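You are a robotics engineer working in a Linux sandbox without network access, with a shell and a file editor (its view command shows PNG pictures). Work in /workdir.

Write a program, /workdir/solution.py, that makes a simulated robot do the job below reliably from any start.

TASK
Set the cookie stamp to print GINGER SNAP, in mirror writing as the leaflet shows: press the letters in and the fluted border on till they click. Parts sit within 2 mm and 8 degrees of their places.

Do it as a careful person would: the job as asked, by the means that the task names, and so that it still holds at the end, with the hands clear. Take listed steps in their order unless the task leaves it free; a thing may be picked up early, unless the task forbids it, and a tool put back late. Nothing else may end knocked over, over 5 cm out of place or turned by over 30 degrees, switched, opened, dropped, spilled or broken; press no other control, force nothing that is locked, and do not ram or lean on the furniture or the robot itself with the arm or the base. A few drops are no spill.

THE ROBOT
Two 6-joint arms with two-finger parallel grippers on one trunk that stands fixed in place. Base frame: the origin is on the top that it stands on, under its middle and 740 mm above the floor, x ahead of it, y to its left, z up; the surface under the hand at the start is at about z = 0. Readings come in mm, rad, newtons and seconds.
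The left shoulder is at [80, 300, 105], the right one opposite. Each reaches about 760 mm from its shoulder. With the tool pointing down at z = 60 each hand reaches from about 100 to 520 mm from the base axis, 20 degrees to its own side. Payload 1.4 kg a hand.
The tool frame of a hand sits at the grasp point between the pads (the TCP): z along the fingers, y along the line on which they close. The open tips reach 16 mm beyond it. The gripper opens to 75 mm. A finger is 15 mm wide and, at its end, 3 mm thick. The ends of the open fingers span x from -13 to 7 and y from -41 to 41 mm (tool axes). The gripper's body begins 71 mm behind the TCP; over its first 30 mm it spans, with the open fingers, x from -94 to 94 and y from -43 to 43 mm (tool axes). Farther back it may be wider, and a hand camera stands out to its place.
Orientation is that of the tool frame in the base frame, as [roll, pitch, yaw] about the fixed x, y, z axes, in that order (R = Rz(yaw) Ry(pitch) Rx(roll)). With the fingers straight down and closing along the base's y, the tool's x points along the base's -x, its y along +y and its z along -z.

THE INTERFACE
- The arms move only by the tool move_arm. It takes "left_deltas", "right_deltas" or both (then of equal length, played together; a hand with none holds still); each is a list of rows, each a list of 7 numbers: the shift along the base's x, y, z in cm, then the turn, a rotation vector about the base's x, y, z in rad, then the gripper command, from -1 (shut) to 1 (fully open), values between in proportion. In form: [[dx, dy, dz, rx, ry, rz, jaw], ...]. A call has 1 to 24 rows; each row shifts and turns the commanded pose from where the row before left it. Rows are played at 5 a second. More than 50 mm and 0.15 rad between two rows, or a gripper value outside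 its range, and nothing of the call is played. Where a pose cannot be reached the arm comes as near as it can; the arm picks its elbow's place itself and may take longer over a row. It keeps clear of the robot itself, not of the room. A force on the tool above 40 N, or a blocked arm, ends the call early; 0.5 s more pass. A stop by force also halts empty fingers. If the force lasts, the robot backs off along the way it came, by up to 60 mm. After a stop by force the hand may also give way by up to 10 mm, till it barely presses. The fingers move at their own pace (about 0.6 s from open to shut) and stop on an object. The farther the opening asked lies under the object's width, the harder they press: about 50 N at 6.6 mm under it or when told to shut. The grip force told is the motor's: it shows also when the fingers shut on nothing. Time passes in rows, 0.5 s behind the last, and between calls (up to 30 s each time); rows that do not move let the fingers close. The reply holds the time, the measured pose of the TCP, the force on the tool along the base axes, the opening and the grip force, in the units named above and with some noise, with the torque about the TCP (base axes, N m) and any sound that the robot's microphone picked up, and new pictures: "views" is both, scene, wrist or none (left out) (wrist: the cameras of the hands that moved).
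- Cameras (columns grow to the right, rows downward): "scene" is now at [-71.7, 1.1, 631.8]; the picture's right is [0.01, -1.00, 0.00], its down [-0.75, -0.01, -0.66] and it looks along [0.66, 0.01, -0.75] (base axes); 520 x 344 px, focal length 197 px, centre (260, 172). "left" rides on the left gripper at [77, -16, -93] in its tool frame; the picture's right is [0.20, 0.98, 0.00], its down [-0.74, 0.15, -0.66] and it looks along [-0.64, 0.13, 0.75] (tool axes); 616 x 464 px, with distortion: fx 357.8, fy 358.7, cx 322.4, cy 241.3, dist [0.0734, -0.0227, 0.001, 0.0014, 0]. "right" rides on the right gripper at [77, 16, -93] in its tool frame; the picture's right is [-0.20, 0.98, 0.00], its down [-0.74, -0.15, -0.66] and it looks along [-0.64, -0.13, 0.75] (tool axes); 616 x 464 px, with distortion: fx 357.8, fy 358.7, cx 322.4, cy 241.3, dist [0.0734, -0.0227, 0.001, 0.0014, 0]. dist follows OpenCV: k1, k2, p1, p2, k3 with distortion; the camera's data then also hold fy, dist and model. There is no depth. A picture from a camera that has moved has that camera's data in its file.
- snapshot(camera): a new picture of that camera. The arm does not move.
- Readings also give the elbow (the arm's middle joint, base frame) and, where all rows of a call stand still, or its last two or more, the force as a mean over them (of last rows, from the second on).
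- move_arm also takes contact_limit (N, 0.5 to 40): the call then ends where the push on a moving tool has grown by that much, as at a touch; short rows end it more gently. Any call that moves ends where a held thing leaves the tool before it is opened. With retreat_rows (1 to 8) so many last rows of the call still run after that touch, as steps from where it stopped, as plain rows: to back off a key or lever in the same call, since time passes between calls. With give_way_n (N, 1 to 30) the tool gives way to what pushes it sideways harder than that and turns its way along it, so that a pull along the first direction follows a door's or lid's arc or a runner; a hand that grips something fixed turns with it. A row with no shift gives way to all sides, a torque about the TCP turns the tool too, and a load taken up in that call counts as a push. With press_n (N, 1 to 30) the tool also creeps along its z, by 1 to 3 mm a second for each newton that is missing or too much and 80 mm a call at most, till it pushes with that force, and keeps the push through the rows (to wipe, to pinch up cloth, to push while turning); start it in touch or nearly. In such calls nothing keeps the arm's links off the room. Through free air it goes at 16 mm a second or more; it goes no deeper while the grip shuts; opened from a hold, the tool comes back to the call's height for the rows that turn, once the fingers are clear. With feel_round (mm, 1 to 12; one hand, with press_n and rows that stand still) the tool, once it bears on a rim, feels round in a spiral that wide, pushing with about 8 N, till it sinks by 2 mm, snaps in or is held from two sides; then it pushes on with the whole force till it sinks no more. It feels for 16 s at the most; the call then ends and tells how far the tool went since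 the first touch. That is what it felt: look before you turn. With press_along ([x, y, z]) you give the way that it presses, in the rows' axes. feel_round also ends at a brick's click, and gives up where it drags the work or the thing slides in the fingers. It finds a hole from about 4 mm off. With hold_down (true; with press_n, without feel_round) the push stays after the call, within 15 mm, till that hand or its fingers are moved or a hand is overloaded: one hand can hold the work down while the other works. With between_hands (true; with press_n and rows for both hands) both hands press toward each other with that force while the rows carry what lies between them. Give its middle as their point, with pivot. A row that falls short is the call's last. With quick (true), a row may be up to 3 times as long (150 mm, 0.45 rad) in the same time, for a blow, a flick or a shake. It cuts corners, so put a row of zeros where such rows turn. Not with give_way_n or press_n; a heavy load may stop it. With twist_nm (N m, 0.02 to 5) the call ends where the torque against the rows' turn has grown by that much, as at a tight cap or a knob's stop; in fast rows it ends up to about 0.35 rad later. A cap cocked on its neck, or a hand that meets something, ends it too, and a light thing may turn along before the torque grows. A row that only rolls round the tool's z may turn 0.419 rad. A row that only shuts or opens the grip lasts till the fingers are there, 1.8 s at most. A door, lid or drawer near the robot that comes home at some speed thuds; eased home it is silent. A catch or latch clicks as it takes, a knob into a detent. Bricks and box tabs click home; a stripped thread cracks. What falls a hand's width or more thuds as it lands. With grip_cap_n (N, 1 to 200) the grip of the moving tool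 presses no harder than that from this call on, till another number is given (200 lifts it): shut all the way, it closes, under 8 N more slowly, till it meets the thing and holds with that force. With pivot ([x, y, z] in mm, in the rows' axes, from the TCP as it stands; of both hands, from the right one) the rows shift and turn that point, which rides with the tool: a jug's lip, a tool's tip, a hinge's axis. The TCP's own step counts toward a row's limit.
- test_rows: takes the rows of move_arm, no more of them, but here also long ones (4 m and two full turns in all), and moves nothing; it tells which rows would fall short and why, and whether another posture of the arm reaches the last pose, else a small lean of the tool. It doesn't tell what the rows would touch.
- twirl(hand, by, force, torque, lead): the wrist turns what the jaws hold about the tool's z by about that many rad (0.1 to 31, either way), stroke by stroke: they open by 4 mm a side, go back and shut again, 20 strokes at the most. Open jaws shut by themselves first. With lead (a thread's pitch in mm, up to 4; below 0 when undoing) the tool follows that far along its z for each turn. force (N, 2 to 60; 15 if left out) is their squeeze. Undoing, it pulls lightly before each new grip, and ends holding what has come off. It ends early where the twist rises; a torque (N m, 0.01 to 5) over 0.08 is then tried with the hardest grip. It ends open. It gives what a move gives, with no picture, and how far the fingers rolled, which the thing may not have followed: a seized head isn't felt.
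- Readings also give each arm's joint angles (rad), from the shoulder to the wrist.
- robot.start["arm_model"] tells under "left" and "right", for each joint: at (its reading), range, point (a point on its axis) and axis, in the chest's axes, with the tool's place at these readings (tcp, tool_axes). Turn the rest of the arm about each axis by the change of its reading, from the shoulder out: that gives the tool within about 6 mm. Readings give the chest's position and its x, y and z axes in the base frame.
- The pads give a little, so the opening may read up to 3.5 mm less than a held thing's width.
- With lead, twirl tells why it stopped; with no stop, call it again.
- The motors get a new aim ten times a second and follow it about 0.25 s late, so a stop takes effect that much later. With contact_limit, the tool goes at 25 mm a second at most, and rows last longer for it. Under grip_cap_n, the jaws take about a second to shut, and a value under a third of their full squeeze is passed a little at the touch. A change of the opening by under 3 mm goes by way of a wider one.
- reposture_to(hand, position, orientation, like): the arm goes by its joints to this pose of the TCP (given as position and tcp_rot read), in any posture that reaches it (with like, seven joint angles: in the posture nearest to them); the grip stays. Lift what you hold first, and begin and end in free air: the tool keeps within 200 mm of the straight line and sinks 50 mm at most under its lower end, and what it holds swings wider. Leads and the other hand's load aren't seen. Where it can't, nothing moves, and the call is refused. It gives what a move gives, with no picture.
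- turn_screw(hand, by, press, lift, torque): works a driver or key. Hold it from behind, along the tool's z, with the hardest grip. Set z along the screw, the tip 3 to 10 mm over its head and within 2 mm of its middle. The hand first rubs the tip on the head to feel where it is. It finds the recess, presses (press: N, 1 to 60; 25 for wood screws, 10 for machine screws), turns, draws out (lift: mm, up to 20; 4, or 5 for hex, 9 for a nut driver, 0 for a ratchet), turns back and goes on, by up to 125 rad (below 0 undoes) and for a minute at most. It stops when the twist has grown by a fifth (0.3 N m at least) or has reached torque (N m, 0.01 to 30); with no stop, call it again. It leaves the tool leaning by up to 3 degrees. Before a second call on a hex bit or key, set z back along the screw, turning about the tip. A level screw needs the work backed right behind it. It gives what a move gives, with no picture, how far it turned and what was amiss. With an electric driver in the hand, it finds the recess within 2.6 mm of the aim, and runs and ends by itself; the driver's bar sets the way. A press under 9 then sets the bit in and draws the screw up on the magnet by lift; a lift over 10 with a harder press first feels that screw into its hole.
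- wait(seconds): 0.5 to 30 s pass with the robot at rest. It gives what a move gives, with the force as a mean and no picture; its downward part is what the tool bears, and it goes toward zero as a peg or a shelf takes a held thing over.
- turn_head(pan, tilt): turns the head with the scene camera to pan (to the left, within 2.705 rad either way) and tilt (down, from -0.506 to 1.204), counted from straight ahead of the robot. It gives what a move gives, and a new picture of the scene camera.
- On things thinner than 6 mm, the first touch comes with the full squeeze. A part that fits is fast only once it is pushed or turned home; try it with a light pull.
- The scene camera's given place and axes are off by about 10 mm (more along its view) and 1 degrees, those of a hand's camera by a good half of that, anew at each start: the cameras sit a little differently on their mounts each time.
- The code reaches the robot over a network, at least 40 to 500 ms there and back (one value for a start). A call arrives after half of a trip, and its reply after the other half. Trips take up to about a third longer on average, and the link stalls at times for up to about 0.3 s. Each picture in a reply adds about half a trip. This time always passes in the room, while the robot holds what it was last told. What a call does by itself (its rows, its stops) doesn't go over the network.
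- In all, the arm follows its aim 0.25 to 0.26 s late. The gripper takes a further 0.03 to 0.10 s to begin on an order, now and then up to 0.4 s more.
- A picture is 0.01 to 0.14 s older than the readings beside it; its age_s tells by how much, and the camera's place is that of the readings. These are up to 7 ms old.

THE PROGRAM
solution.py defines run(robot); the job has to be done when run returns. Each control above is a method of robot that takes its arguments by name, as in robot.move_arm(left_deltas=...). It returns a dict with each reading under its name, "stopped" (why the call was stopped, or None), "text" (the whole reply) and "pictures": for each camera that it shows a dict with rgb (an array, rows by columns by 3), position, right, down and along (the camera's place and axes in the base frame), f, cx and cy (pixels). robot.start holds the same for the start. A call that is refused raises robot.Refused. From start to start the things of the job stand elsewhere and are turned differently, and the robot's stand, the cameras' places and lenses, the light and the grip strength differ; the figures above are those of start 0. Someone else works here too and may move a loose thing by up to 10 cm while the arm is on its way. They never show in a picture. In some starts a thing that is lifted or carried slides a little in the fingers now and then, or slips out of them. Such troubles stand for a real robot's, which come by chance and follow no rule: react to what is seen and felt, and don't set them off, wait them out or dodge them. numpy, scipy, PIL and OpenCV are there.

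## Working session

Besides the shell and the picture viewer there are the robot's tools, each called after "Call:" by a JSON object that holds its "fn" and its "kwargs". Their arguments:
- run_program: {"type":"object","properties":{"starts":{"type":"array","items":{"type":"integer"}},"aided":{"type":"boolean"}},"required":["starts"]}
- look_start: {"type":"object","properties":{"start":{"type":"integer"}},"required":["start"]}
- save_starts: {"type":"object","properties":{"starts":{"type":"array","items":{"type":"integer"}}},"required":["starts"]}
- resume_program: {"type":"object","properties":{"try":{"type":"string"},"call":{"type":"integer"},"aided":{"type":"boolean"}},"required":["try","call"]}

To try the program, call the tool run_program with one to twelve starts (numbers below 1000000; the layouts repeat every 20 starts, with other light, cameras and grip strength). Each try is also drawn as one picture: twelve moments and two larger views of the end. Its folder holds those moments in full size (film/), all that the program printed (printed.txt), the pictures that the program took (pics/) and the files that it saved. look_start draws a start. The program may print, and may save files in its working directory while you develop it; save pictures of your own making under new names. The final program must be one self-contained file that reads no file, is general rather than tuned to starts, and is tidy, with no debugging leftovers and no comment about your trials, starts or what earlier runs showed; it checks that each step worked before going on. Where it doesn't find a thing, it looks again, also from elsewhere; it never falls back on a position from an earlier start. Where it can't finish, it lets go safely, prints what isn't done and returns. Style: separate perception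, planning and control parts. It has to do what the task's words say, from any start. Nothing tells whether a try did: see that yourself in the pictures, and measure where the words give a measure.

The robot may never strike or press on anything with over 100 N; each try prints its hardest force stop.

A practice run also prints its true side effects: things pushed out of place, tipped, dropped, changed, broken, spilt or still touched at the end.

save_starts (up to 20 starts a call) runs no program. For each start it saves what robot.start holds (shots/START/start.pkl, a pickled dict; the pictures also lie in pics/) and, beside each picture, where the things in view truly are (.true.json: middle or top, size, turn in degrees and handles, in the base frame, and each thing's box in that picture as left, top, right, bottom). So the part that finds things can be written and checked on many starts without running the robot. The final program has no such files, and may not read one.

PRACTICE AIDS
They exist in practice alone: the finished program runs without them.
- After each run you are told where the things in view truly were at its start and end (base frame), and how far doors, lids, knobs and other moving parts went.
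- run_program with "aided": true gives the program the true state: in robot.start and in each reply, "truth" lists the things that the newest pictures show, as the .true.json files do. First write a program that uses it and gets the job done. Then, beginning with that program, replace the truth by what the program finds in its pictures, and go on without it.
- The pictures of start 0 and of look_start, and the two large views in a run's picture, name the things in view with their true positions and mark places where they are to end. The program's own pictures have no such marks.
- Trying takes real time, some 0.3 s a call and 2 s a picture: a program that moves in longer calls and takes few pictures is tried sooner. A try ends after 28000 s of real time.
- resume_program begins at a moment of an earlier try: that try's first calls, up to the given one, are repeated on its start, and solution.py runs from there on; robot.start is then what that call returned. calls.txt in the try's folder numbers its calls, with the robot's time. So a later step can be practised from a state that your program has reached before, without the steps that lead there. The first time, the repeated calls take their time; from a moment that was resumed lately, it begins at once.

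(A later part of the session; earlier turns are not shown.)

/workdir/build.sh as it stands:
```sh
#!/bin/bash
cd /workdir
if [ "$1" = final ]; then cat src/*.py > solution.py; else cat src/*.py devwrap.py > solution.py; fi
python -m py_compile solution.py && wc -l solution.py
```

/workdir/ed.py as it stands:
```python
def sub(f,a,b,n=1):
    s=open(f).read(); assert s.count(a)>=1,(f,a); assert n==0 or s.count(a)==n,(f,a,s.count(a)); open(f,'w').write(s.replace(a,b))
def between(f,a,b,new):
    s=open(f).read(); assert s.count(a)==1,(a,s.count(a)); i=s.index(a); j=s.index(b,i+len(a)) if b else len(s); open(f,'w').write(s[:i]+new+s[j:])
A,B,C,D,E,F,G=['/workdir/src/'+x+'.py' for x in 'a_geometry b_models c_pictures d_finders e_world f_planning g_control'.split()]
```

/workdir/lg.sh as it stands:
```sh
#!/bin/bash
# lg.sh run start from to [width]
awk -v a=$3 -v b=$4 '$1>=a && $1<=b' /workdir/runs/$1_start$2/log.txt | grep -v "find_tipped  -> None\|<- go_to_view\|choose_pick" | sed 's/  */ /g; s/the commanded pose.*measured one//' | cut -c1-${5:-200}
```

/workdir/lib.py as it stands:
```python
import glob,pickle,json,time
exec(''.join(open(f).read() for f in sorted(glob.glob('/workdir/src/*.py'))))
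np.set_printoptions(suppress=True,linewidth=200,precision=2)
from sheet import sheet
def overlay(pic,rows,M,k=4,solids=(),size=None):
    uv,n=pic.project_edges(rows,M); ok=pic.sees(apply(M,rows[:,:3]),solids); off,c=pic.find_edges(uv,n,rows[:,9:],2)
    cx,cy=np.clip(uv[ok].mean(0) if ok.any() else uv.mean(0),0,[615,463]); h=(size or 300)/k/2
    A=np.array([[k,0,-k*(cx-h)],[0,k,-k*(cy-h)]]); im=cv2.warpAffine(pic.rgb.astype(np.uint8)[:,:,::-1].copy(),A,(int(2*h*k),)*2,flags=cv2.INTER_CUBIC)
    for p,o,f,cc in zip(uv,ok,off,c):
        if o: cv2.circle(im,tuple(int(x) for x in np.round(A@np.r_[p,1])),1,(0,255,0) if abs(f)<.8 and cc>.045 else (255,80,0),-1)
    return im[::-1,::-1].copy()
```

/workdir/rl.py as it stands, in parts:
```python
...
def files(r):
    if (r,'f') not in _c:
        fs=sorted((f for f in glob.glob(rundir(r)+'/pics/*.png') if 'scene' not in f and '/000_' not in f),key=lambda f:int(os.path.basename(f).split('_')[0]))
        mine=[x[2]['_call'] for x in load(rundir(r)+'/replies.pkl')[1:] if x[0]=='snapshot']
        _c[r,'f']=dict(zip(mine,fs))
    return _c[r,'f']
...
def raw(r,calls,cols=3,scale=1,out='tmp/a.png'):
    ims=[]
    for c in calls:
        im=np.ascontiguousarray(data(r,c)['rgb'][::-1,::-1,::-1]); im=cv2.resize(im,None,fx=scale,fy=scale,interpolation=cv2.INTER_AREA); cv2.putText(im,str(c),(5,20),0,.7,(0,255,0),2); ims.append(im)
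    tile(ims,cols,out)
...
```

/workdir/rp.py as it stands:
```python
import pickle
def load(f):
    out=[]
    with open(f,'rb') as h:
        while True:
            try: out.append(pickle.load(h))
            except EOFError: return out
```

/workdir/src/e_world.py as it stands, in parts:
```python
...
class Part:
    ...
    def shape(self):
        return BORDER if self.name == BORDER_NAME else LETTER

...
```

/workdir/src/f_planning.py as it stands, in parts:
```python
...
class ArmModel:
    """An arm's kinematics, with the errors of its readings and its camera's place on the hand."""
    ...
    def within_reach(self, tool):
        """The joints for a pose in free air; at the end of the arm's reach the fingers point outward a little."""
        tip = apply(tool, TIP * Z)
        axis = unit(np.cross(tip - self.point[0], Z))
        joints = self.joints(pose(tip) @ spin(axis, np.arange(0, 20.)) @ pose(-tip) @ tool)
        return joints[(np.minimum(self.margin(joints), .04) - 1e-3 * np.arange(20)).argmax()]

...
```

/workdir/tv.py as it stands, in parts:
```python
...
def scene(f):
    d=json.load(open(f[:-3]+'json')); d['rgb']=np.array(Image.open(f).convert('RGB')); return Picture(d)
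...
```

```bash
cd /workdir; ./lg.sh 017 6 338 356 210 | grep -v settle; cat > n9.py <<'EOF'
from rl import *
R=load('keep/017_start6/replies.pkl'); st=pickle.load(open('shots/6/start.pkl','rb')); A=ArmModel(st,'left'); print(A.range.T)
for n,k,r in R[1:]:
    if 349<=r['_call']<=372 and n=='move_arm':
        side=[x[:-7] for x in k if x.endswith('_deltas')][0]
        print(r['_call'],side,np.array(r[side+'_joint angles']),np.array(k[side+'_deltas']).sum(0)[:6],r[side+'_contact_force'],r[side+'_ft_torque'])
EOF
python n9.py; grep calibrate keep/017_start6/log.txt | cut -c1-150
```

```text
 339 539 <- let_go A(331.7,136.9,22.9 h-85 l1)
 340 539 SEE#340 st(352.2,127.6,34.0 h5 l0) | known bP 0.7s
 340 539 <- install True
 340 539 in_seat 8
 340 539 check_socket -> 0.26
 340 539 <- in_seat True
 340 539 install P (-19.0,30.0,-10.0 h-90 l0) 9
 340 539 pick_up Pick 7.6 left P(473.6,344.8,4.5 h160 l1) (471.2,345.6,19.8 tilt4)
 340 539 hover_over 
 342 544 SEE#342 nostamp P(472,345|1.5) | known bP 1.0s
 345 548 SEE#345 nostamp P(473,344|1.5) | known bP 0.8s
 348 552 SEE#348 nostamp | known b | held P(472.2,345.0,59.6 h159 l1) True grip[ -2.6 0.6 -26.5 -6.1 -0.7 179.6] 0.8s
 348 552 choose_put -> Put 4.4 False (-19.0,30.0,-10.0 h-90 l0)
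 348 552 insert (-19.0,30.0,-10.0 h-90 l0) 9
 348 552 line_up [33 28] [23 19 15]
 350 557 SEE#350 st(353.0,127.0,33.7 h5 l0) | known b | held P(331.6,153.4,69.4 h-86 l1) True grip[ -2.4 0.4 -26.3 -6.6 -0.5 179. ] 0.8s
 352 559 lower (33, 28) err [ 4.1 1.9 13.4] True
 353 559 SEE#353 st(354.2,127.9,34.6 h5 l0) | known b | held P(339.4,152.0,54.0 h-85 l13) True grip[ -2.3 0.4 -26.2 -6.7 -0.6 178.9] 0.8s
 356 563 lower (23, 19, 15) err [0.7 0. 8. ] True
[[-2.58 -1.54  0.03 -1.54  0.03 -2.06]
 [ 3.02  2.06  3.05  1.54  3.11  2.06]]
349 left [0.32 0.01 0.   1.94 1.13 1.46 2.01] [-13.5  -19.68   1.46  -0.18   0.05   2.01] [2.2, 0.3, -0.2] [0.03, -0.01, -0.01]
351 left [ 0.31 -0.16  0.    2.2   0.88  1.45  2.02] [-0.28  0.27 -1.16 -0.08 -0.18  0.02] [1.3, -0.6, 1.1] [0.03, 0.03, -0.02]
352 left [ 0.3  -0.16  0.    2.22  0.8   1.44  2.02] [ 0.47 -0.15 -0.37 -0.01 -0.03 -0.01] [1.7, -0.5, 1.1] [0.06, -0.01, 0.03]
354 left [ 0.3  -0.1   0.    2.18  0.84  1.45  2.02] [-0.41  0.54 -1.06  0.06  0.09 -0.  ] [-1.6, 0.4, -0.5] [-0.04, -0.01, 0.0]
355 left [ 0.31 -0.1   0.    2.18  0.86  1.46  2.02] [-0.13  0.05 -0.23  0.    0.01  0.01] [-0.6, 1.1, -0.3] [-0.03, 0.0, 0.02]
356 left [ 0.31 -0.08  0.    2.18  0.85  1.45  2.02] [ 0.51 -0.3  -0.25 -0.01 -0.    0.01] [-1.0, -0.3, -1.0] [0.0, 0.0, -0.03]
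358 left [ 0.3  -0.11  0.    2.22  0.82  1.45  2.02] [-0.35 -0.08 -0.04 -0.02 -0.03 -0.02] [1.7, -0.3, 0.7] [0.01, 0.01, 0.03]
359 left [ 0.3  -0.14  0.    2.14  0.91  1.45  2.02] [-0.29  0.11  2.58  0.    0.01  0.  ] [-0.2, -0.9, 0.4] [-0.03, -0.03, 0.01]
360 left [ 0.3  -0.11  0.    2.14  0.92  1.45  2.02] [ 0.01  0.16 -1.17  0.02  0.03  0.01] [0.1, -0.3, -0.3] [-0.02, -0.02, 0.04]
361 left [ 0.3  -0.12  0.    2.18  0.88  1.45  2.02] [ 0.47 -0.21 -0.16 -0.02 -0.05  0.  ] [2.1, 0.2, 1.0] [-0.01, 0.05, -0.01]
363 left [ 0.3  -0.13  0.    2.21  0.83  1.45  2.02] [ 0.1  -0.09 -0.33 -0.01 -0.02 -0.01] [1.8, -0.5, 0.9] [0.02, 0.03, 0.03]
364 left [ 0.3  -0.11  0.    2.2   0.82  1.45  2.02] [-0.07  0.11 -0.68  0.02  0.03  0.01] [-1.9, 0.3, -0.9] [-0.01, -0.01, 0.0]
365 left [ 0.3  -0.12  0.    2.22  0.8   1.45  2.02] [ 0.12 -0.2  -0.02 -0.02 -0.03  0.  ] [2.3, -0.7, 1.1] [0.05, 0.03, -0.02]
367 left [ 0.3  -0.1   0.    2.21  0.81  1.45  2.02] [-0.45  0.22 -0.56  0.02  0.05 -0.01] [-1.6, 0.8, -0.6] [-0.04, -0.02, -0.04]
368 left [ 0.3  -0.12  0.    2.12  0.93  1.45  2.02] [-0.02  0.02  2.85 -0.   -0.01 -0.  ] [-0.2, 0.3, -1.0] [-0.04, 0.0, -0.03]
369 left [ 0.3  -0.12  0.    2.1   0.95  1.45  2.02] [-0.04 -0.01  0.5  -0.    0.    0.  ] [-0.6, -0.2, -1.1] [0.0, -0.03, 0.0]
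371 left [ 0.3  -0.13  0.    2.15  0.92  1.45  2.02] [ 0.1   0.01 -1.18 -0.   -0.02 -0.  ] [1.4, 0.5, 0.1] [-0.03, 0.03, 0.0]
372 left [ 0.3  -0.12  0.    2.17  0.88  1.45  2.02] [ 0.2  -0.1  -0.77 -0.    0.    0.  ] [-0.2, 0.2, 0.7] [0.03, 0.02, 0.0]
   5    10  calibrate left
  19    35    calibrate  -> [(346.4,128.1,34.0 h4 l0) 55.64]
  21    38    calibrate  -> [(345.9,129.1,34.0 h5 l0) 3.23]
  21    38  <- calibrate [[[[. [ 0.8  0.6  1.2  1.4  1.7 -0.2] 74.70] (39.3,-57.8,160.1 h-70 l146)] [[. [ 1.  -0.3  2.3  0.7  2.1 -1.7] 74.70] (-18.7,
  21    38  calibrate right
  38    77    calibrate  -> [(357.8,125.7,34.0 h4 l0) 3.77]
  38    77  <- calibrate [[[[. [0.9 0.7 0.9 1.4 1.3 1.5] 75.00] (49.9,17.3,247.6 h-77 l154)] [[. [ 1.2  0.2  1.5  1.4  1.9 -1.5] 75.00] (-144.9,-50.0,
  38    77  calibrate  -> [(351.8,127.4,34.0 h5 l0) 3.30]
  38    77  calibrate  -> [(351.8,127.4,34.0 h5 l0) 3.72]
```

```bash
cd /workdir; cat > tmp/e1.py <<'EOF'
from ed import *
sub(F,"- 1e-3 * np.arange(20)).argmax()]","- .006 * np.arange(20)).argmax()]")
EOF
PYTHONPATH=. python tmp/e1.py; ./build.sh; rm -rf src_019; cp -r src src_019
```

```text
2206 solution.py
```

Call:
{"fn": "run_program", "kwargs": {"starts": [107,127,100,101,108,103,115,112,105,117,111,113], "aided": true}}

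```text
start 107: the program ran to its end; ended at 1049 s after 569 calls; force stops 0; side effects: none; picture: runs/019_start107/film.png
truly, at the start (base frame, mm): cookie stamp block middle [345.0, 40.0, 17.0], turned -90.0 degrees; letter g block middle [337.0, 395.0, 17.0], turned 174.0 degrees; letter n block middle [395.0, 375.0, 17.0], turned 139.0 degrees; letter g block middle [446.0, -124.0, 13.0], turned 29.0 degrees; letter e block middle [207.0, 98.0, 13.0], turned 29.0 degrees; letter r block middle [225.0, -190.0, 17.0], turned 44.0 degrees; letter s block middle [331.0, 350.0, 17.0], turned -8.0 degrees; letter n block middle [474.0, 53.0, 13.0], turned 52.0 degrees; letter a block middle [405.0, 425.0, 17.0], turned -59.0 degrees; letter p block middle [432.0, 79.0, 13.0], turned 26.0 degrees; fluted border middle [363.0, -254.0, 18.0], turned 9.0 degrees; border pan middle [329.0, -295.0, 6.0], turned -95.0 degrees; letter pan middle [293.0, 324.0, 6.0], turned -92.0 degrees; cookie stamp leaflet middle [607.0, 20.0, 133.0], turned -89.0 degrees
truly, at the end (base frame, mm): cookie stamp block middle [345.0, 40.0, 17.0], turned -90.0 degrees; letter g block middle [364.0, -10.0, 37.0], turned -90.0 degrees; letter i block middle [364.0, 10.0, 37.0], turned 91.0 degrees; letter n block middle [364.0, 30.0, 37.0], turned 90.0 degrees; letter g block middle [364.0, 50.0, 37.0], turned -90.0 degrees; letter e block middle [364.0, 70.0, 37.0], turned -89.0 degrees; letter r block middle [364.0, 90.0, 37.0], turned -91.0 degrees; letter s block middle [326.0, 10.0, 37.0], turned -90.0 degrees; letter n block middle [326.0, 30.0, 37.0], turned -90.0 degrees; letter a block middle [326.0, 50.0, 37.0], turned -91.0 degrees; letter p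 block middle [326.0, 70.0, 37.0], turned -90.0 degrees; fluted border middle [345.0, 40.0, 36.0], turned 90.0 degrees; letter pan middle [293.0, 324.0, 6.0], turned -92.0 degrees; border pan middle [331.0, -288.0, 6.0], turned -95.0 degrees
The stamp is set to GINGER SNAP.
clicks 11 troubles 2 calls 569 clock 1049.0 cpu 287

start 127: the program ran to its end; ended at 980 s after 568 calls; force stops 0; side effects: none; picture: runs/019_start127/film.png
truly, at the start (base frame, mm): cookie stamp block middle [345.0, 40.0, 17.0], turned -90.0 degrees; letter g block middle [337.0, 395.0, 17.0], turned 174.0 degrees; letter n block middle [395.0, 375.0, 17.0], turned 139.0 degrees; letter g block middle [446.0, -124.0, 13.0], turned 29.0 degrees; letter e block middle [207.0, 98.0, 13.0], turned 29.0 degrees; letter r block middle [225.0, -190.0, 17.0], turned 44.0 degrees; letter s block middle [331.0, 350.0, 17.0], turned -8.0 degrees; letter n block middle [474.0, 53.0, 13.0], turned 52.0 degrees; letter a block middle [405.0, 425.0, 17.0], turned -59.0 degrees; letter p block middle [432.0, 79.0, 13.0], turned 26.0 degrees; fluted border middle [363.0, -254.0, 18.0], turned 9.0 degrees; border pan middle [329.0, -295.0, 6.0], turned -95.0 degrees; letter pan middle [293.0, 324.0, 6.0], turned -92.0 degrees; cookie stamp leaflet middle [607.0, 20.0, 133.0], turned -89.0 degrees
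truly, at the end (base frame, mm): cookie stamp block middle [345.0, 40.0, 17.0], turned -90.0 degrees; letter g block middle [364.0, -10.0, 37.0], turned -90.0 degrees; letter i block middle [140.0, -334.0, 13.0], turned 60.0 degrees; letter n block middle [364.0, 30.0, 37.0], turned 90.0 degrees; letter g block middle [364.0, 50.0, 37.0], turned -90.0 degrees; letter e block middle [364.0, 70.0, 37.0], turned -90.0 degrees; letter r block middle [364.0, 90.0, 37.0], turned -90.0 degrees; letter s block middle [326.0, 10.0, 37.0], turned -90.0 degrees; letter n block middle [326.0, 30.0, 37.0], turned 90.0 degrees; letter a block middle [326.0, 50.0, 37.0], turned -90.0 degrees; letter p block middle [326.0, 70.0, 37.0], turned -90.0 degrees; fluted border middle [363.0, -254.0, 18.0], turned 9.0 degrees; letter pan middle [293.0, 324.0, 6.0], turned -92.0 degrees; border pan middle [329.0, -295.0, 6.0], turned -95.0 degrees
truly, parts that move: second window handle turns from 0 (shut) to 90 (open) degrees: 0 at the start, 0 to 0 on the way, 0 at the end
Not done: the letters I are not in their sockets; the border is not on.
clicks 9 troubles 3 calls 568 clock 979.6 cpu 289

start 100: the program ran to its end; ended at 802 s after 435 calls; force stops 1, the hardest at 40 N; side effects: none; picture: runs/019_start100/film.png
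truly, at the start (base frame, mm): cookie stamp block middle [395.0, 90.0, 17.0], turned -90.0 degrees; letter g block middle [367.0, 236.0, 13.0], turned -83.0 degrees; letter i block middle [318.0, -293.0, 17.0], turned 42.0 degrees; letter n block middle [482.0, 233.0, 13.0], turned -96.0 degrees; letter g block middle [512.0, -5.0, 13.0], turned 21.0 degrees; letter e block middle [307.0, 190.0, 13.0], turned 29.0 degrees; letter r block middle [325.0, -142.0, 17.0], turned -141.0 degrees; letter s block middle [462.0, 373.0, 17.0], turned 142.0 degrees; letter n block middle [217.0, -187.0, 17.0], turned 14.0 degrees; letter a block middle [516.0, 43.0, 13.0], turned 37.0 degrees; letter p block middle [539.0, 348.0, 13.0], turned -19.0 degrees; fluted border middle [400.0, -175.0, 18.0], turned -77.0 degrees; letter pan middle [365.0, 385.0, 6.0], turned -90.0 degrees; border pan middle [337.0, -190.0, 6.0], turned -81.0 degrees; cookie stamp leaflet middle [658.0, 173.0, 133.0], turned -89.0 degrees
truly, at the end (base frame, mm): cookie stamp block middle [395.0, 90.0, 17.0], turned -90.0 degrees; letter g block middle [414.0, 40.0, 37.0], turned -90.0 degrees; letter i block middle [414.0, 60.0, 37.0], turned 89.0 degrees; letter n block middle [414.0, 80.0, 37.0], turned 90.0 degrees; letter g block middle [414.0, 100.0, 37.0], turned -91.0 degrees; letter e block middle [414.0, 120.0, 37.0], turned -90.0 degrees; letter r block middle [414.0, 140.0, 37.0], turned -91.0 degrees; letter s block middle [376.0, 60.0, 37.0], turned 90.0 degrees; letter n block middle [376.0, 80.0, 37.0], turned 90.0 degrees; letter a block middle [376.0, 100.0, 37.0], turned -90.0 degrees; letter p block middle [376.0, 120.0, 37.0], turned -90.0 degrees; fluted border middle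 [395.0, 90.0, 36.0], turned -90.0 degrees; letter pan middle [365.0, 385.0, 6.0], turned -90.0 degrees; border pan middle [337.0, -190.0, 6.0], turned -81.0 degrees
truly, parts that move: second window handle turns from 0 (shut) to 90 (open) degrees: 0 at the start, 0 to 0 on the way, 0 at the end
The stamp is set to GINGER SNAP.
clicks 11 troubles 7 calls 435 clock 802.0 cpu 232

start 101: the program ran to its end; ended at 1086 s after 735 calls; force stops 0; side effects: none; picture: runs/019_start101/film.png
truly, at the start (base frame, mm): cookie stamp block middle [345.0, 40.0, 17.0], turned -90.0 degrees; letter g block middle [299.0, 172.0, 13.0], turned 89.0 degrees; letter i block middle [466.0, -9.0, 13.0], turned -100.0 degrees; letter n block middle [390.0, 395.0, 17.0], turned -140.0 degrees; letter g block middle [170.0, -74.0, 13.0], turned -111.0 degrees; letter e block middle [230.0, 179.0, 13.0], turned -12.0 degrees; letter r block middle [343.0, -364.0, 17.0], turned -50.0 degrees; letter s block middle [352.0, 288.0, 17.0], turned -68.0 degrees; letter n block middle [431.0, -62.0, 13.0], turned -39.0 degrees; letter a block middle [394.0, 206.0, 13.0], turned -86.0 degrees; letter p block middle [394.0, 434.0, 17.0], turned -173.0 degrees; fluted border middle [398.0, -264.0, 18.0], turned -87.0 degrees; border pan middle [333.0, -267.0, 6.0], turned -91.0 degrees; letter pan middle [300.0, 376.0, 6.0], turned -94.0 degrees; cookie stamp leaflet middle [603.0, 54.0, 133.0], turned -90.0 degrees
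truly, at the end (base frame, mm): cookie stamp block middle [345.0, 40.0, 17.0], turned -90.0 degrees; letter g block middle [364.0, 50.0, 37.0], turned -89.0 degrees; letter i block middle [364.0, 10.0, 37.0], turned -91.0 degrees; letter n block middle [326.0, 30.0, 37.0], turned 91.0 degrees; letter g block middle [364.0, -10.0, 37.0], turned -90.0 degrees; letter e block middle [364.0, 70.0, 37.0], turned -90.0 degrees; letter r block middle [364.0, 90.0, 37.0], turned -90.0 degrees; letter s block middle [326.0, 10.0, 37.0], turned -90.0 degrees; letter n block middle [364.0, 30.0, 37.0], turned 90.0 degrees; letter a block middle [326.0, 50.0, 37.0], turned -89.0 degrees; letter p block middle [326.0, 70.0, 37.0], turned -91.0 degrees; fluted border middle [345.0, 40.0, 36.0], turned -90.0 degrees; letter pan middle [300.0, 376.0, 6.0], turned -94.0 degrees; border pan middle [333.0, -267.0, 6.0], turned -91.0 degrees
Not done: 1 of the parts did not click.
clicks 10 troubles 0 calls 735 clock 1085.9 cpu 253

start 108: the program ran to its end; ended at 881 s after 564 calls; force stops 0; side effects: none; picture: runs/019_start108/film.png
truly, at the start (base frame, mm): cookie stamp block middle [371.0, -1.0, 17.0], turned -87.0 degrees; letter g block middle [375.0, 292.0, 17.0], turned -15.0 degrees; letter i block middle [417.0, -113.0, 13.0], turned -114.0 degrees; letter n block middle [395.0, 155.0, 13.0], turned -124.0 degrees; letter g block middle [163.0, -311.0, 17.0], turned -97.0 degrees; letter e block middle [485.0, 162.0, 13.0], turned -145.0 degrees; letter s block middle [389.0, 359.0, 17.0], turned -54.0 degrees; letter n block middle [466.0, -42.0, 13.0], turned -99.0 degrees; letter a block middle [408.0, 401.0, 17.0], turned 27.0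 degrees; letter p block middle [284.0, 110.0, 13.0], turned 139.0 degrees; fluted border middle [319.0, -290.0, 18.0], turned 99.0 degrees; letter pan middle [315.0, 305.0, 6.0], turned -90.0 degrees; border pan middle [298.0, -327.0, 6.0], turned -96.0 degrees; cookie stamp leaflet middle [619.0, 18.0, 133.0], turned -91.0 degrees
truly, at the end (base frame, mm): cookie stamp block middle [371.0, -1.0, 17.0], turned -87.0 degrees; letter g block middle [392.0, -50.0, 37.0], turned -88.0 degrees; letter i block middle [391.0, -30.0, 37.0], turned -88.0 degrees; letter n block middle [390.0, -10.0, 37.0], turned 93.0 degrees; letter g block middle [390.0, 10.0, 37.0], turned -87.0 degrees; letter e block middle [389.0, 30.0, 37.0], turned -88.0 degrees; letter r block middle [388.0, 50.0, 37.0], turned -87.0 degrees; letter s block middle [353.0, -32.0, 37.0], turned -88.0 degrees; letter n block middle [353.0, -12.0, 37.0], turned -89.0 degrees; letter a block middle [352.0, 8.0, 37.0], turned -87.0 degrees; letter p block middle [351.0, 28.0, 37.0], turned -88.0 degrees; fluted border middle [371.0, -1.0, 36.0], turned 93.0 degrees; border pan middle [298.0, -327.0, 6.0], turned -96.0 degrees; letter pan middle [315.0, 305.0, 6.0], turned -90.0 degrees
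The stamp is set to GINGER SNAP.
clicks 11 troubles 2 calls 564 clock 880.7 cpu 200

start 103: the program ran to its end; ended at 726 s after 459 calls; force stops 0; side effects: none; picture: runs/019_start103/film.png
truly, at the start (base frame, mm): cookie stamp block middle [425.0, 51.0, 17.0], turned -91.0 degrees; letter g block middle [499.0, 214.0, 8.0], turned -86.0 degrees; letter i block middle [322.0, -226.0, 17.0], turned -83.0 degrees; letter n block middle [423.0, 438.0, 17.0], turned 42.0 degrees; letter g block middle [264.0, -232.0, 17.0], turned 142.0 degrees; letter e block middle [408.0, 385.0, 17.0], turned 71.0 degrees; letter r block middle [543.0, -142.0, 13.0], turned 11.0 degrees; letter s block middle [216.0, 185.0, 13.0], turned 12.0 degrees; letter n block middle [422.0, -335.0, 17.0], turned 90.0 degrees; letter a block middle [477.0, 454.0, 17.0], turned 37.0 degrees; letter p block middle [391.0, 203.0, 13.0], turned -73.0 degrees; fluted border middle [401.0, -241.0, 18.0], turned -82.0 degrees; letter pan middle [360.0, 362.0, 6.0], turned -89.0 degrees; border pan middle [337.0, -251.0, 6.0], turned -86.0 degrees; cookie stamp leaflet middle [654.0, 165.0, 133.0], turned -94.0 degrees
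truly, at the end (base frame, mm): cookie stamp block middle [424.0, 50.0, 17.0], turned -91.0 degrees; letter g block middle [444.0, 60.0, 37.0], turned -91.0 degrees; letter i block middle [443.0, 20.0, 37.0], turned -91.0 degrees; letter n block middle [443.0, 40.0, 37.0], turned -91.0 degrees; letter g block middle [443.0, 0.0, 37.0], turned -91.0 degrees; letter e block middle [444.0, 80.0, 37.0], turned -91.0 degrees; letter r block middle [444.0, 100.0, 37.0], turned -92.0 degrees; letter s block middle [405.0, 21.0, 37.0], turned -92.0 degrees; letter n block middle [405.0, 41.0, 37.0], turned -91.0 degrees; letter a block middle [406.0, 61.0, 37.0], turned -91.0 degrees; letter p block middle [406.0, 81.0, 37.0], turned -91.0 degrees; fluted border middle [424.0, 50.0, 36.0], turned -91.0 degrees; letter pan middle [360.0, 362.0, 6.0], turned -89.0 degrees; border pan middle [337.0, -251.0, 6.0], turned -86.0 degrees
truly, parts that move: second window handle turns from 0 (shut) to 90 (open) degrees: 0 at the start, 0 to 0 on the way, 0 at the end
The stamp is set to GINGER SNAP.
clicks 11 troubles 1 calls 459 clock 725.9 cpu 229

start 115: the program ran to its end; ended at 753 s after 518 calls; force stops 0; side effects: none; picture: runs/019_start115/film.png
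truly, at the start (base frame, mm): cookie stamp block middle [395.0, 40.0, 17.0], turned -90.0 degrees; letter g block middle [482.0, 156.0, 13.0], turned -45.0 degrees; letter i block middle [555.0, -129.0, 14.0], turned 116.0 degrees; letter n block middle [395.0, 243.0, 17.0], turned -106.0 degrees; letter g block middle [322.0, -252.0, 17.0], turned 157.0 degrees; letter e block middle [379.0, 171.0, 13.0], turned 124.0 degrees; letter r block middle [470.0, -153.0, 17.0], turned -174.0 degrees; letter s block middle [444.0, 446.0, 17.0], turned 78.0 degrees; letter n block middle [391.0, -357.0, 17.0], turned 124.0 degrees; letter a block middle [453.0, 318.0, 17.0], turned 63.0 degrees; letter p block middle [475.0, 265.0, 17.0], turned 154.0 degrees; fluted border middle [442.0, -254.0, 18.0], turned -85.0 degrees; border pan middle [377.0, -260.0, 6.0], turned -89.0 degrees; letter pan middle [357.0, 342.0, 6.0], turned -90.0 degrees; cookie stamp leaflet middle [664.0, 28.0, 133.0], turned -90.0 degrees
truly, at the end (base frame, mm): cookie stamp block middle [395.0, 40.0, 17.0], turned -90.0 degrees; letter g block middle [414.0, 50.0, 37.0], turned -89.0 degrees; letter i block middle [414.0, 10.0, 37.0], turned -90.0 degrees; letter g block middle [414.0, -10.0, 37.0], turned -91.0 degrees; letter e block middle [414.0, 70.0, 37.0], turned -90.0 degrees; letter r block middle [414.0, 90.0, 37.0], turned -90.0 degrees; letter s block middle [376.0, 10.0, 37.0], turned -90.0 degrees; letter n block middle [376.0, 30.0, 37.0], turned -91.0 degrees; letter a block middle [376.0, 50.0, 37.0], turned -90.0 degrees; letter p block middle [376.0, 70.0, 37.0], turned -90.0 degrees; fluted border middle [395.0, 40.0, 36.0], turned -90.0 degrees; letter pan middle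 [357.0, 342.0, 6.0], turned -90.0 degrees; border pan middle [377.0, -260.0, 6.0], turned -89.0 degrees
truly, parts that move: second window handle turns from 0 (shut) to 90 (open) degrees: 0 at the start, 0 to 0 on the way, 0 at the end
The stamp is set to GINGER SNAP.
clicks 11 troubles 0 calls 518 clock 753.1 cpu 199

start 112: the program ran to its end; ended at 687 s after 426 calls; force stops 0; side effects: none; picture: runs/019_start112/film.png
truly, at the start (base frame, mm): cookie stamp block middle [376.0, -94.0, 17.0], turned -90.0 degrees; letter g block middle [376.0, 256.0, 17.0], turned -46.0 degrees; letter i block middle [170.0, -253.0, 13.0], turned 155.0 degrees; letter n block middle [484.0, 17.0, 13.0], turned 31.0 degrees; letter e block middle [495.0, 80.0, 13.0], turned -153.0 degrees; letter r block middle [488.0, -234.0, 13.0], turned -117.0 degrees; letter s block middle [280.0, 3.0, 13.0], turned 18.0 degrees; letter n block middle [426.0, -222.0, 13.0], turned -116.0 degrees; letter a block middle [375.0, 208.0, 17.0], turned -113.0 degrees; letter p block middle [463.0, -27.0, 13.0], turned 22.0 degrees; fluted border middle [393.0, -453.0, 18.0], turned -92.0 degrees; letter pan middle [315.0, 185.0, 6.0], turned -90.0 degrees; border pan middle [328.0, -451.0, 6.0], turned -96.0 degrees; cookie stamp leaflet middle [621.0, -114.0, 133.0], turned -90.0 degrees
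truly, at the end (base frame, mm): cookie stamp block middle [376.0, -94.0, 17.0], turned -90.0 degrees; letter g block middle [395.0, -84.0, 37.0], turned -90.0 degrees; letter i block middle [395.0, -124.0, 37.0], turned -90.0 degrees; letter n block middle [357.0, -104.0, 37.0], turned 90.0 degrees; letter g block middle [395.0, -144.0, 37.0], turned -90.0 degrees; letter e block middle [395.0, -64.0, 37.0], turned -91.0 degrees; letter r block middle [396.0, -44.0, 37.0], turned -90.0 degrees; letter s block middle [357.0, -124.0, 37.0], turned 90.0 degrees; letter n block middle [395.0, -104.0, 37.0], turned -90.0 degrees; letter a block middle [357.0, -84.0, 37.0], turned -90.0 degrees; letter p block middle [357.0, -64.0, 37.0], turned -91.0 degrees; fluted border middle [376.0, -94.0, 36.0], turned -90.0 degrees; border pan middle [328.0, -451.0, 6.0], turned -96.0 degrees; letter pan middle [315.0, 185.0, 6.0], turned -90.0 degrees
The stamp is set to GINGER SNAP.
clicks 11 troubles 0 calls 426 clock 687.0 cpu 213

start 105: the program ran to its end; ended at 754 s after 496 calls; force stops 0; side effects: none; picture: runs/019_start105/film.png
truly, at the start (base frame, mm): cookie stamp block middle [345.0, -110.0, 17.0], turned -90.0 degrees; letter g block middle [298.0, 6.0, 13.0], turned -14.0 degrees; letter i block middle [382.0, -247.0, 13.0], turned 25.0 degrees; letter n block middle [429.0, 295.0, 17.0], turned 11.0 degrees; letter e block middle [197.0, -27.0, 13.0], turned 114.0 degrees; letter r block middle [221.0, -335.0, 17.0], turned -162.0 degrees; letter s block middle [457.0, -117.0, 13.0], turned 126.0 degrees; letter n block middle [156.0, -496.0, 17.0], turned 49.0 degrees; letter a block middle [489.0, 144.0, 13.0], turned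 89.0 degrees; letter p block middle [408.0, 200.0, 17.0], turned 179.0 degrees; fluted border middle [337.0, -411.0, 18.0], turned 83.0 degrees; letter pan middle [305.0, 219.0, 6.0], turned -94.0 degrees; border pan middle [290.0, -426.0, 6.0], turned -100.0 degrees; cookie stamp leaflet middle [596.0, -130.0, 133.0], turned -90.0 degrees
truly, at the end (base frame, mm): cookie stamp block middle [345.0, -110.0, 17.0], turned -90.0 degrees; letter g block middle [364.0, -100.0, 37.0], turned -90.0 degrees; letter i block middle [364.0, -140.0, 37.0], turned 91.0 degrees; letter n block middle [364.0, -120.0, 37.0], turned -90.0 degrees; letter g block middle [364.0, -160.0, 37.0], turned -90.0 degrees; letter e block middle [364.0, -80.0, 37.0], turned -90.0 degrees; letter r block middle [364.0, -60.0, 37.0], turned -90.0 degrees; letter s block middle [326.0, -140.0, 37.0], turned -90.0 degrees; letter n block middle [326.0, -120.0, 37.0], turned 90.0 degrees; letter a block middle [326.0, -100.0, 37.0], turned -90.0 degrees; letter p block middle [326.0, -80.0, 37.0], turned -91.0 degrees; fluted border middle [345.0, -110.0, 36.0], turned 90.0 degrees; border pan middle [290.0, -426.0, 6.0], turned -100.0 degrees; letter pan middle [305.0, 219.0, 6.0], turned -94.0 degrees
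The stamp is set to GINGER SNAP.
clicks 11 troubles 1 calls 496 clock 754.0 cpu 247

start 117: the program ran to its end; ended at 738 s after 493 calls; force stops 0; side effects: none; picture: runs/019_start117/film.png
truly, at the start (base frame, mm): cookie stamp block middle [395.0, 40.0, 17.0], turned -90.0 degrees; letter g block middle [445.0, 326.0, 17.0], turned 90.0 degrees; letter i block middle [105.0, -173.0, 13.0], turned -94.0 degrees; letter n block middle [216.0, 162.0, 13.0], turned -52.0 degrees; letter g block middle [451.0, -82.0, 13.0], turned -21.0 degrees; letter e block middle [489.0, 363.0, 17.0], turned -105.0 degrees; letter r block middle [240.0, -177.0, 17.0], turned 4.0 degrees; letter s block middle [433.0, 150.0, 13.0], turned 168.0 degrees; letter n block middle [330.0, -242.0, 17.0], turned -100.0 degrees; letter a block middle [504.0, 116.0, 13.0], turned -64.0 degrees; letter p block middle [506.0, 49.0, 13.0], turned -145.0 degrees; fluted border middle [435.0, -255.0, 18.0], turned -87.0 degrees; border pan middle [370.0, -259.0, 6.0], turned -91.0 degrees; letter pan middle [356.0, 360.0, 6.0], turned -88.0 degrees; cookie stamp leaflet middle [653.0, -10.0, 133.0], turned -94.0 degrees
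truly, at the end (base frame, mm): cookie stamp block middle [395.0, 40.0, 17.0], turned -90.0 degrees; letter g block middle [414.0, -10.0, 37.0], turned -90.0 degrees; letter i block middle [414.0, 10.0, 37.0], turned -90.0 degrees; letter n block middle [376.0, 30.0, 37.0], turned -90.0 degrees; letter g block middle [414.0, 50.0, 37.0], turned -90.0 degrees; letter e block middle [414.0, 70.0, 37.0], turned -90.0 degrees; letter r block middle [414.0, 90.0, 37.0], turned -90.0 degrees; letter s block middle [376.0, 10.0, 37.0], turned 90.0 degrees; letter n block middle [414.0, 30.0, 37.0], turned -91.0 degrees; letter a block middle [376.0, 50.0, 37.0], turned -90.0 degrees; letter p block middle [376.0, 70.0, 37.0], turned -91.0 degrees; fluted border middle [395.0, 40.0, 36.0], turned -91.0 degrees; letter pan middle [356.0, 360.0, 6.0], turned -88.0 degrees; border pan middle [370.0, -259.0, 6.0], turned -91.0 degrees
truly, parts that move: second window handle turns from 0 (shut) to 90 (open) degrees: 0 at the start, 0 to 0 on the way, 0 at the end
The stamp is set to GINGER SNAP.
clicks 11 troubles 0 calls 493 clock 737.8 cpu 220

start 111: the program ran to its end; ended at 92 s after 56 calls; force stops 0; side effects: none; picture: runs/019_start111/film.png
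truly, at the start (base frame, mm): cookie stamp block middle [345.0, -110.0, 17.0], turned -90.0 degrees; letter g block middle [384.0, 39.0, 13.0], turned 91.0 degrees; letter i block middle [122.0, -447.0, 13.0], turned -119.0 degrees; letter n block middle [462.0, -12.0, 13.0], turned 72.0 degrees; letter e block middle [425.0, 211.0, 17.0], turned 66.0 degrees; letter r block middle [474.0, -90.0, 13.0], turned -66.0 degrees; letter s block middle [380.0, 204.0, 17.0], turned -89.0 degrees; letter n block middle [235.0, -356.0, 17.0], turned 158.0 degrees; letter a block middle [340.0, 124.0, 17.0], turned -157.0 degrees; letter p block middle [150.0, 17.0, 13.0], turned -106.0 degrees; fluted border middle [376.0, -455.0, 18.0], turned -177.0 degrees; letter pan middle [318.0, 205.0, 6.0], turned -90.0 degrees; border pan middle [337.0, -414.0, 6.0], turned -87.0 degrees; cookie stamp leaflet middle [611.0, -113.0, 133.0], turned -89.0 degrees
truly, at the end (base frame, mm): cookie stamp block middle [345.0, -110.0, 17.0], turned -90.0 degrees; letter g block middle [384.0, 39.0, 13.0], turned 91.0 degrees; letter n block middle [462.0, -12.0, 13.0], turned 72.0 degrees; letter e block middle [425.0, 211.0, 17.0], turned 66.0 degrees; letter r block middle [474.0, -90.0, 13.0], turned -66.0 degrees; letter s block middle [380.0, 204.0, 17.0], turned -89.0 degrees; letter n block middle [235.0, -356.0, 17.0], turned 158.0 degrees; letter a block middle [340.0, 124.0, 17.0], turned -157.0 degrees; letter p block middle [150.0, 17.0, 13.0], turned -106.0 degrees; fluted border middle [376.0, -455.0, 18.0], turned -177.0 degrees; border pan middle [337.0, -414.0, 6.0], turned -87.0 degrees; letter pan middle [318.0, 205.0, 6.0], turned -90.0 degrees
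Stopped: the left camera gets no steady view of the stamp
Not done: the letters G I N G E R S N A P are not in their sockets; the border is not on.
clicks 0 troubles 1 calls 56 clock 91.5 cpu 12

start 113: the program ran to its end; ended at 602 s after 341 calls; force stops 0; side effects: none; picture: runs/019_start113/film.png
truly, at the start (base frame, mm): cookie stamp block middle [345.0, 140.0, 17.0], turned -90.0 degrees; letter i block middle [184.0, -170.0, 17.0], turned 73.0 degrees; letter n block middle [422.0, 285.0, 13.0], turned -174.0 degrees; letter g block middle [237.0, -60.0, 17.0], turned 58.0 degrees; letter e block middle [453.0, 143.0, 13.0], turned 159.0 degrees; letter r block middle [408.0, 18.0, 13.0], turned 114.0 degrees; letter s block middle [432.0, 438.0, 17.0], turned 109.0 degrees; letter n block middle [437.0, 65.0, 13.0], turned 133.0 degrees; letter a block middle [442.0, 529.0, 17.0], turned 81.0 degrees; letter p block middle [410.0, 343.0, 17.0], turned -178.0 degrees; fluted border middle [315.0, -189.0, 18.0], turned -103.0 degrees; letter pan middle [315.0, 435.0, 6.0], turned -90.0 degrees; border pan middle [315.0, -155.0, 6.0], turned -90.0 degrees; cookie stamp leaflet middle [592.0, 140.0, 133.0], turned -87.0 degrees
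truly, at the end (base frame, mm): cookie stamp block middle [345.0, 140.0, 17.0], turned -90.0 degrees; letter g block middle [364.0, 90.0, 37.0], turned -89.0 degrees; letter i block middle [364.0, 110.0, 37.0], turned 90.0 degrees; letter n block middle [326.0, 130.0, 37.0], turned 91.0 degrees; letter g block middle [364.0, 150.0, 37.0], turned -90.0 degrees; letter e block middle [364.0, 170.0, 37.0], turned -89.0 degrees; letter r block middle [364.0, 190.0, 37.0], turned -89.0 degrees; letter s block middle [326.0, 110.0, 37.0], turned 91.0 degrees; letter n block middle [364.0, 130.0, 37.0], turned 90.0 degrees; letter a block middle [326.0, 150.0, 37.0], turned -90.0 degrees; letter p block middle [326.0, 170.0, 37.0], turned -90.0 degrees; fluted border middle [345.0, 140.0, 36.0], turned -90.0 degrees; letter pan middle [315.0, 435.0, 6.0], turned -90.0 degrees; border pan middle [315.0, -155.0, 6.0], turned -90.0 degrees; cookie stamp leaflet middle [592.0, 140.0, 133.0], turned -87.0 degrees
The stamp is set to GINGER SNAP.
clicks 11 troubles 0 calls 341 clock 602.0 cpu 190
```

```bash
cd /workdir; cp -r runs/019_* keep/; ./lg.sh 019 111 0 60 150 | grep -v go_to_view; python rl.py 019_start111 7 9 11 13 15 17 19 21 23
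```

```text
 0 0 survey 
 2 4 find_table_sides -> [595 815]
 5 10 calibrate left
 54 85 TROUBLE the left camera gets no steady view of the stamp
 54 85 finish Traceback (most recent call last):
  File "/workdir/rl.py", line 33, in <module>
    raw(sys.argv[1],list(map(int,sys.argv[2:])),3 if len(sys.argv)>6 else 2,.75 if len(sys.argv)>6 else 1)
    ~~~^^^^^^^^^^^^^^^^^^^^^^^^^^^^^^^^^^^^^^^^^^^^^^^^^^^^^^^^^^^^^^^^^^^^^^^^^^^^^^^^^^^^^^^^^^^^^^^^^^^
  File "/workdir/rl.py", line 26, in raw
    im=np.ascontiguousarray(data(r,c)['rgb'][::-1,::-1,::-1]); im=cv2.resize(im,None,fx=scale,fy=scale,interpolation=cv2.INTER_AREA); cv2.putText(im,str(c),(5,20),0,.7,(0,255,0),2); ims.append(im)
                            ~~~~^^^^^
  File "/workdir/rl.py", line 17, in data
    f=files(r)[call]; d=json.load(open(f[:-3]+'json')); d['rgb']=np.array(Image.open(f).convert('RGB')); return d
      ~~~~~~~~^^^^^^
KeyError: 7
```

View /workdir/tmp/a.png

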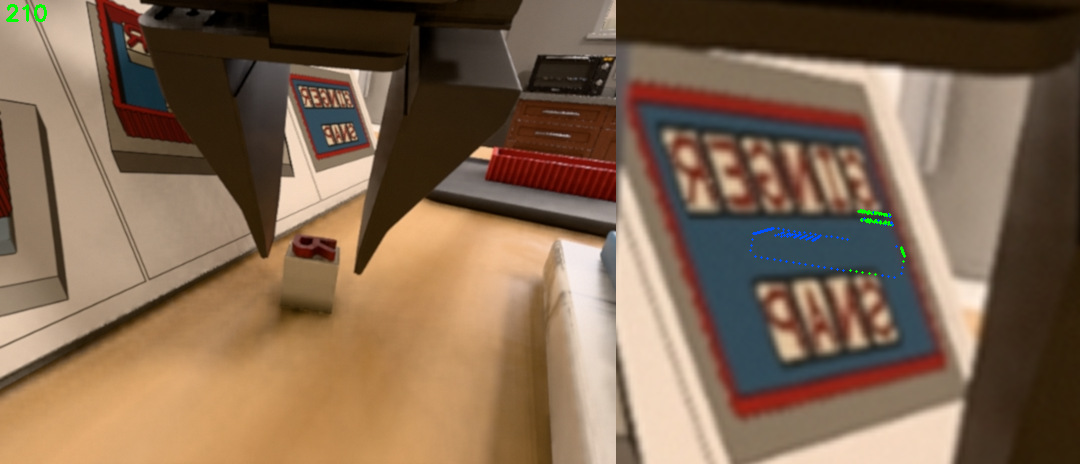

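```bash
cd /workdir; python - <<'EOF'
from rl import *
cs=list(files('019_start111')); print(cs); raw('019_start111',cs[:12],4,.5)
print([os.path.basename(f) for f in sorted(glob.glob('keep/019_start111/pics/*scene.png'))])
a=cv2.imread('tmp/a.png'); sc=[cv2.imread(f) for f in sorted(glob.glob('keep/019_start111/pics/*scene.png'))]
b=np.hstack([sc[0],sc[-1]]); b=cv2.resize(b,None,fx=a.shape[1]/b.shape[1],fy=a.shape[1]/b.shape[1]); cv2.imwrite('tmp/a.png',np.vstack([b,a]))
EOF
```

```text
[8, 10, 12, 14, 16, 18, 20, 22, 24, 26, 28, 30, 32, 34, 36, 38, 40, 42, 44, 46, 48, 50, 52, 54]
['000_scene.png', '001_scene.png', '002_scene.png', '005_scene.png']
```

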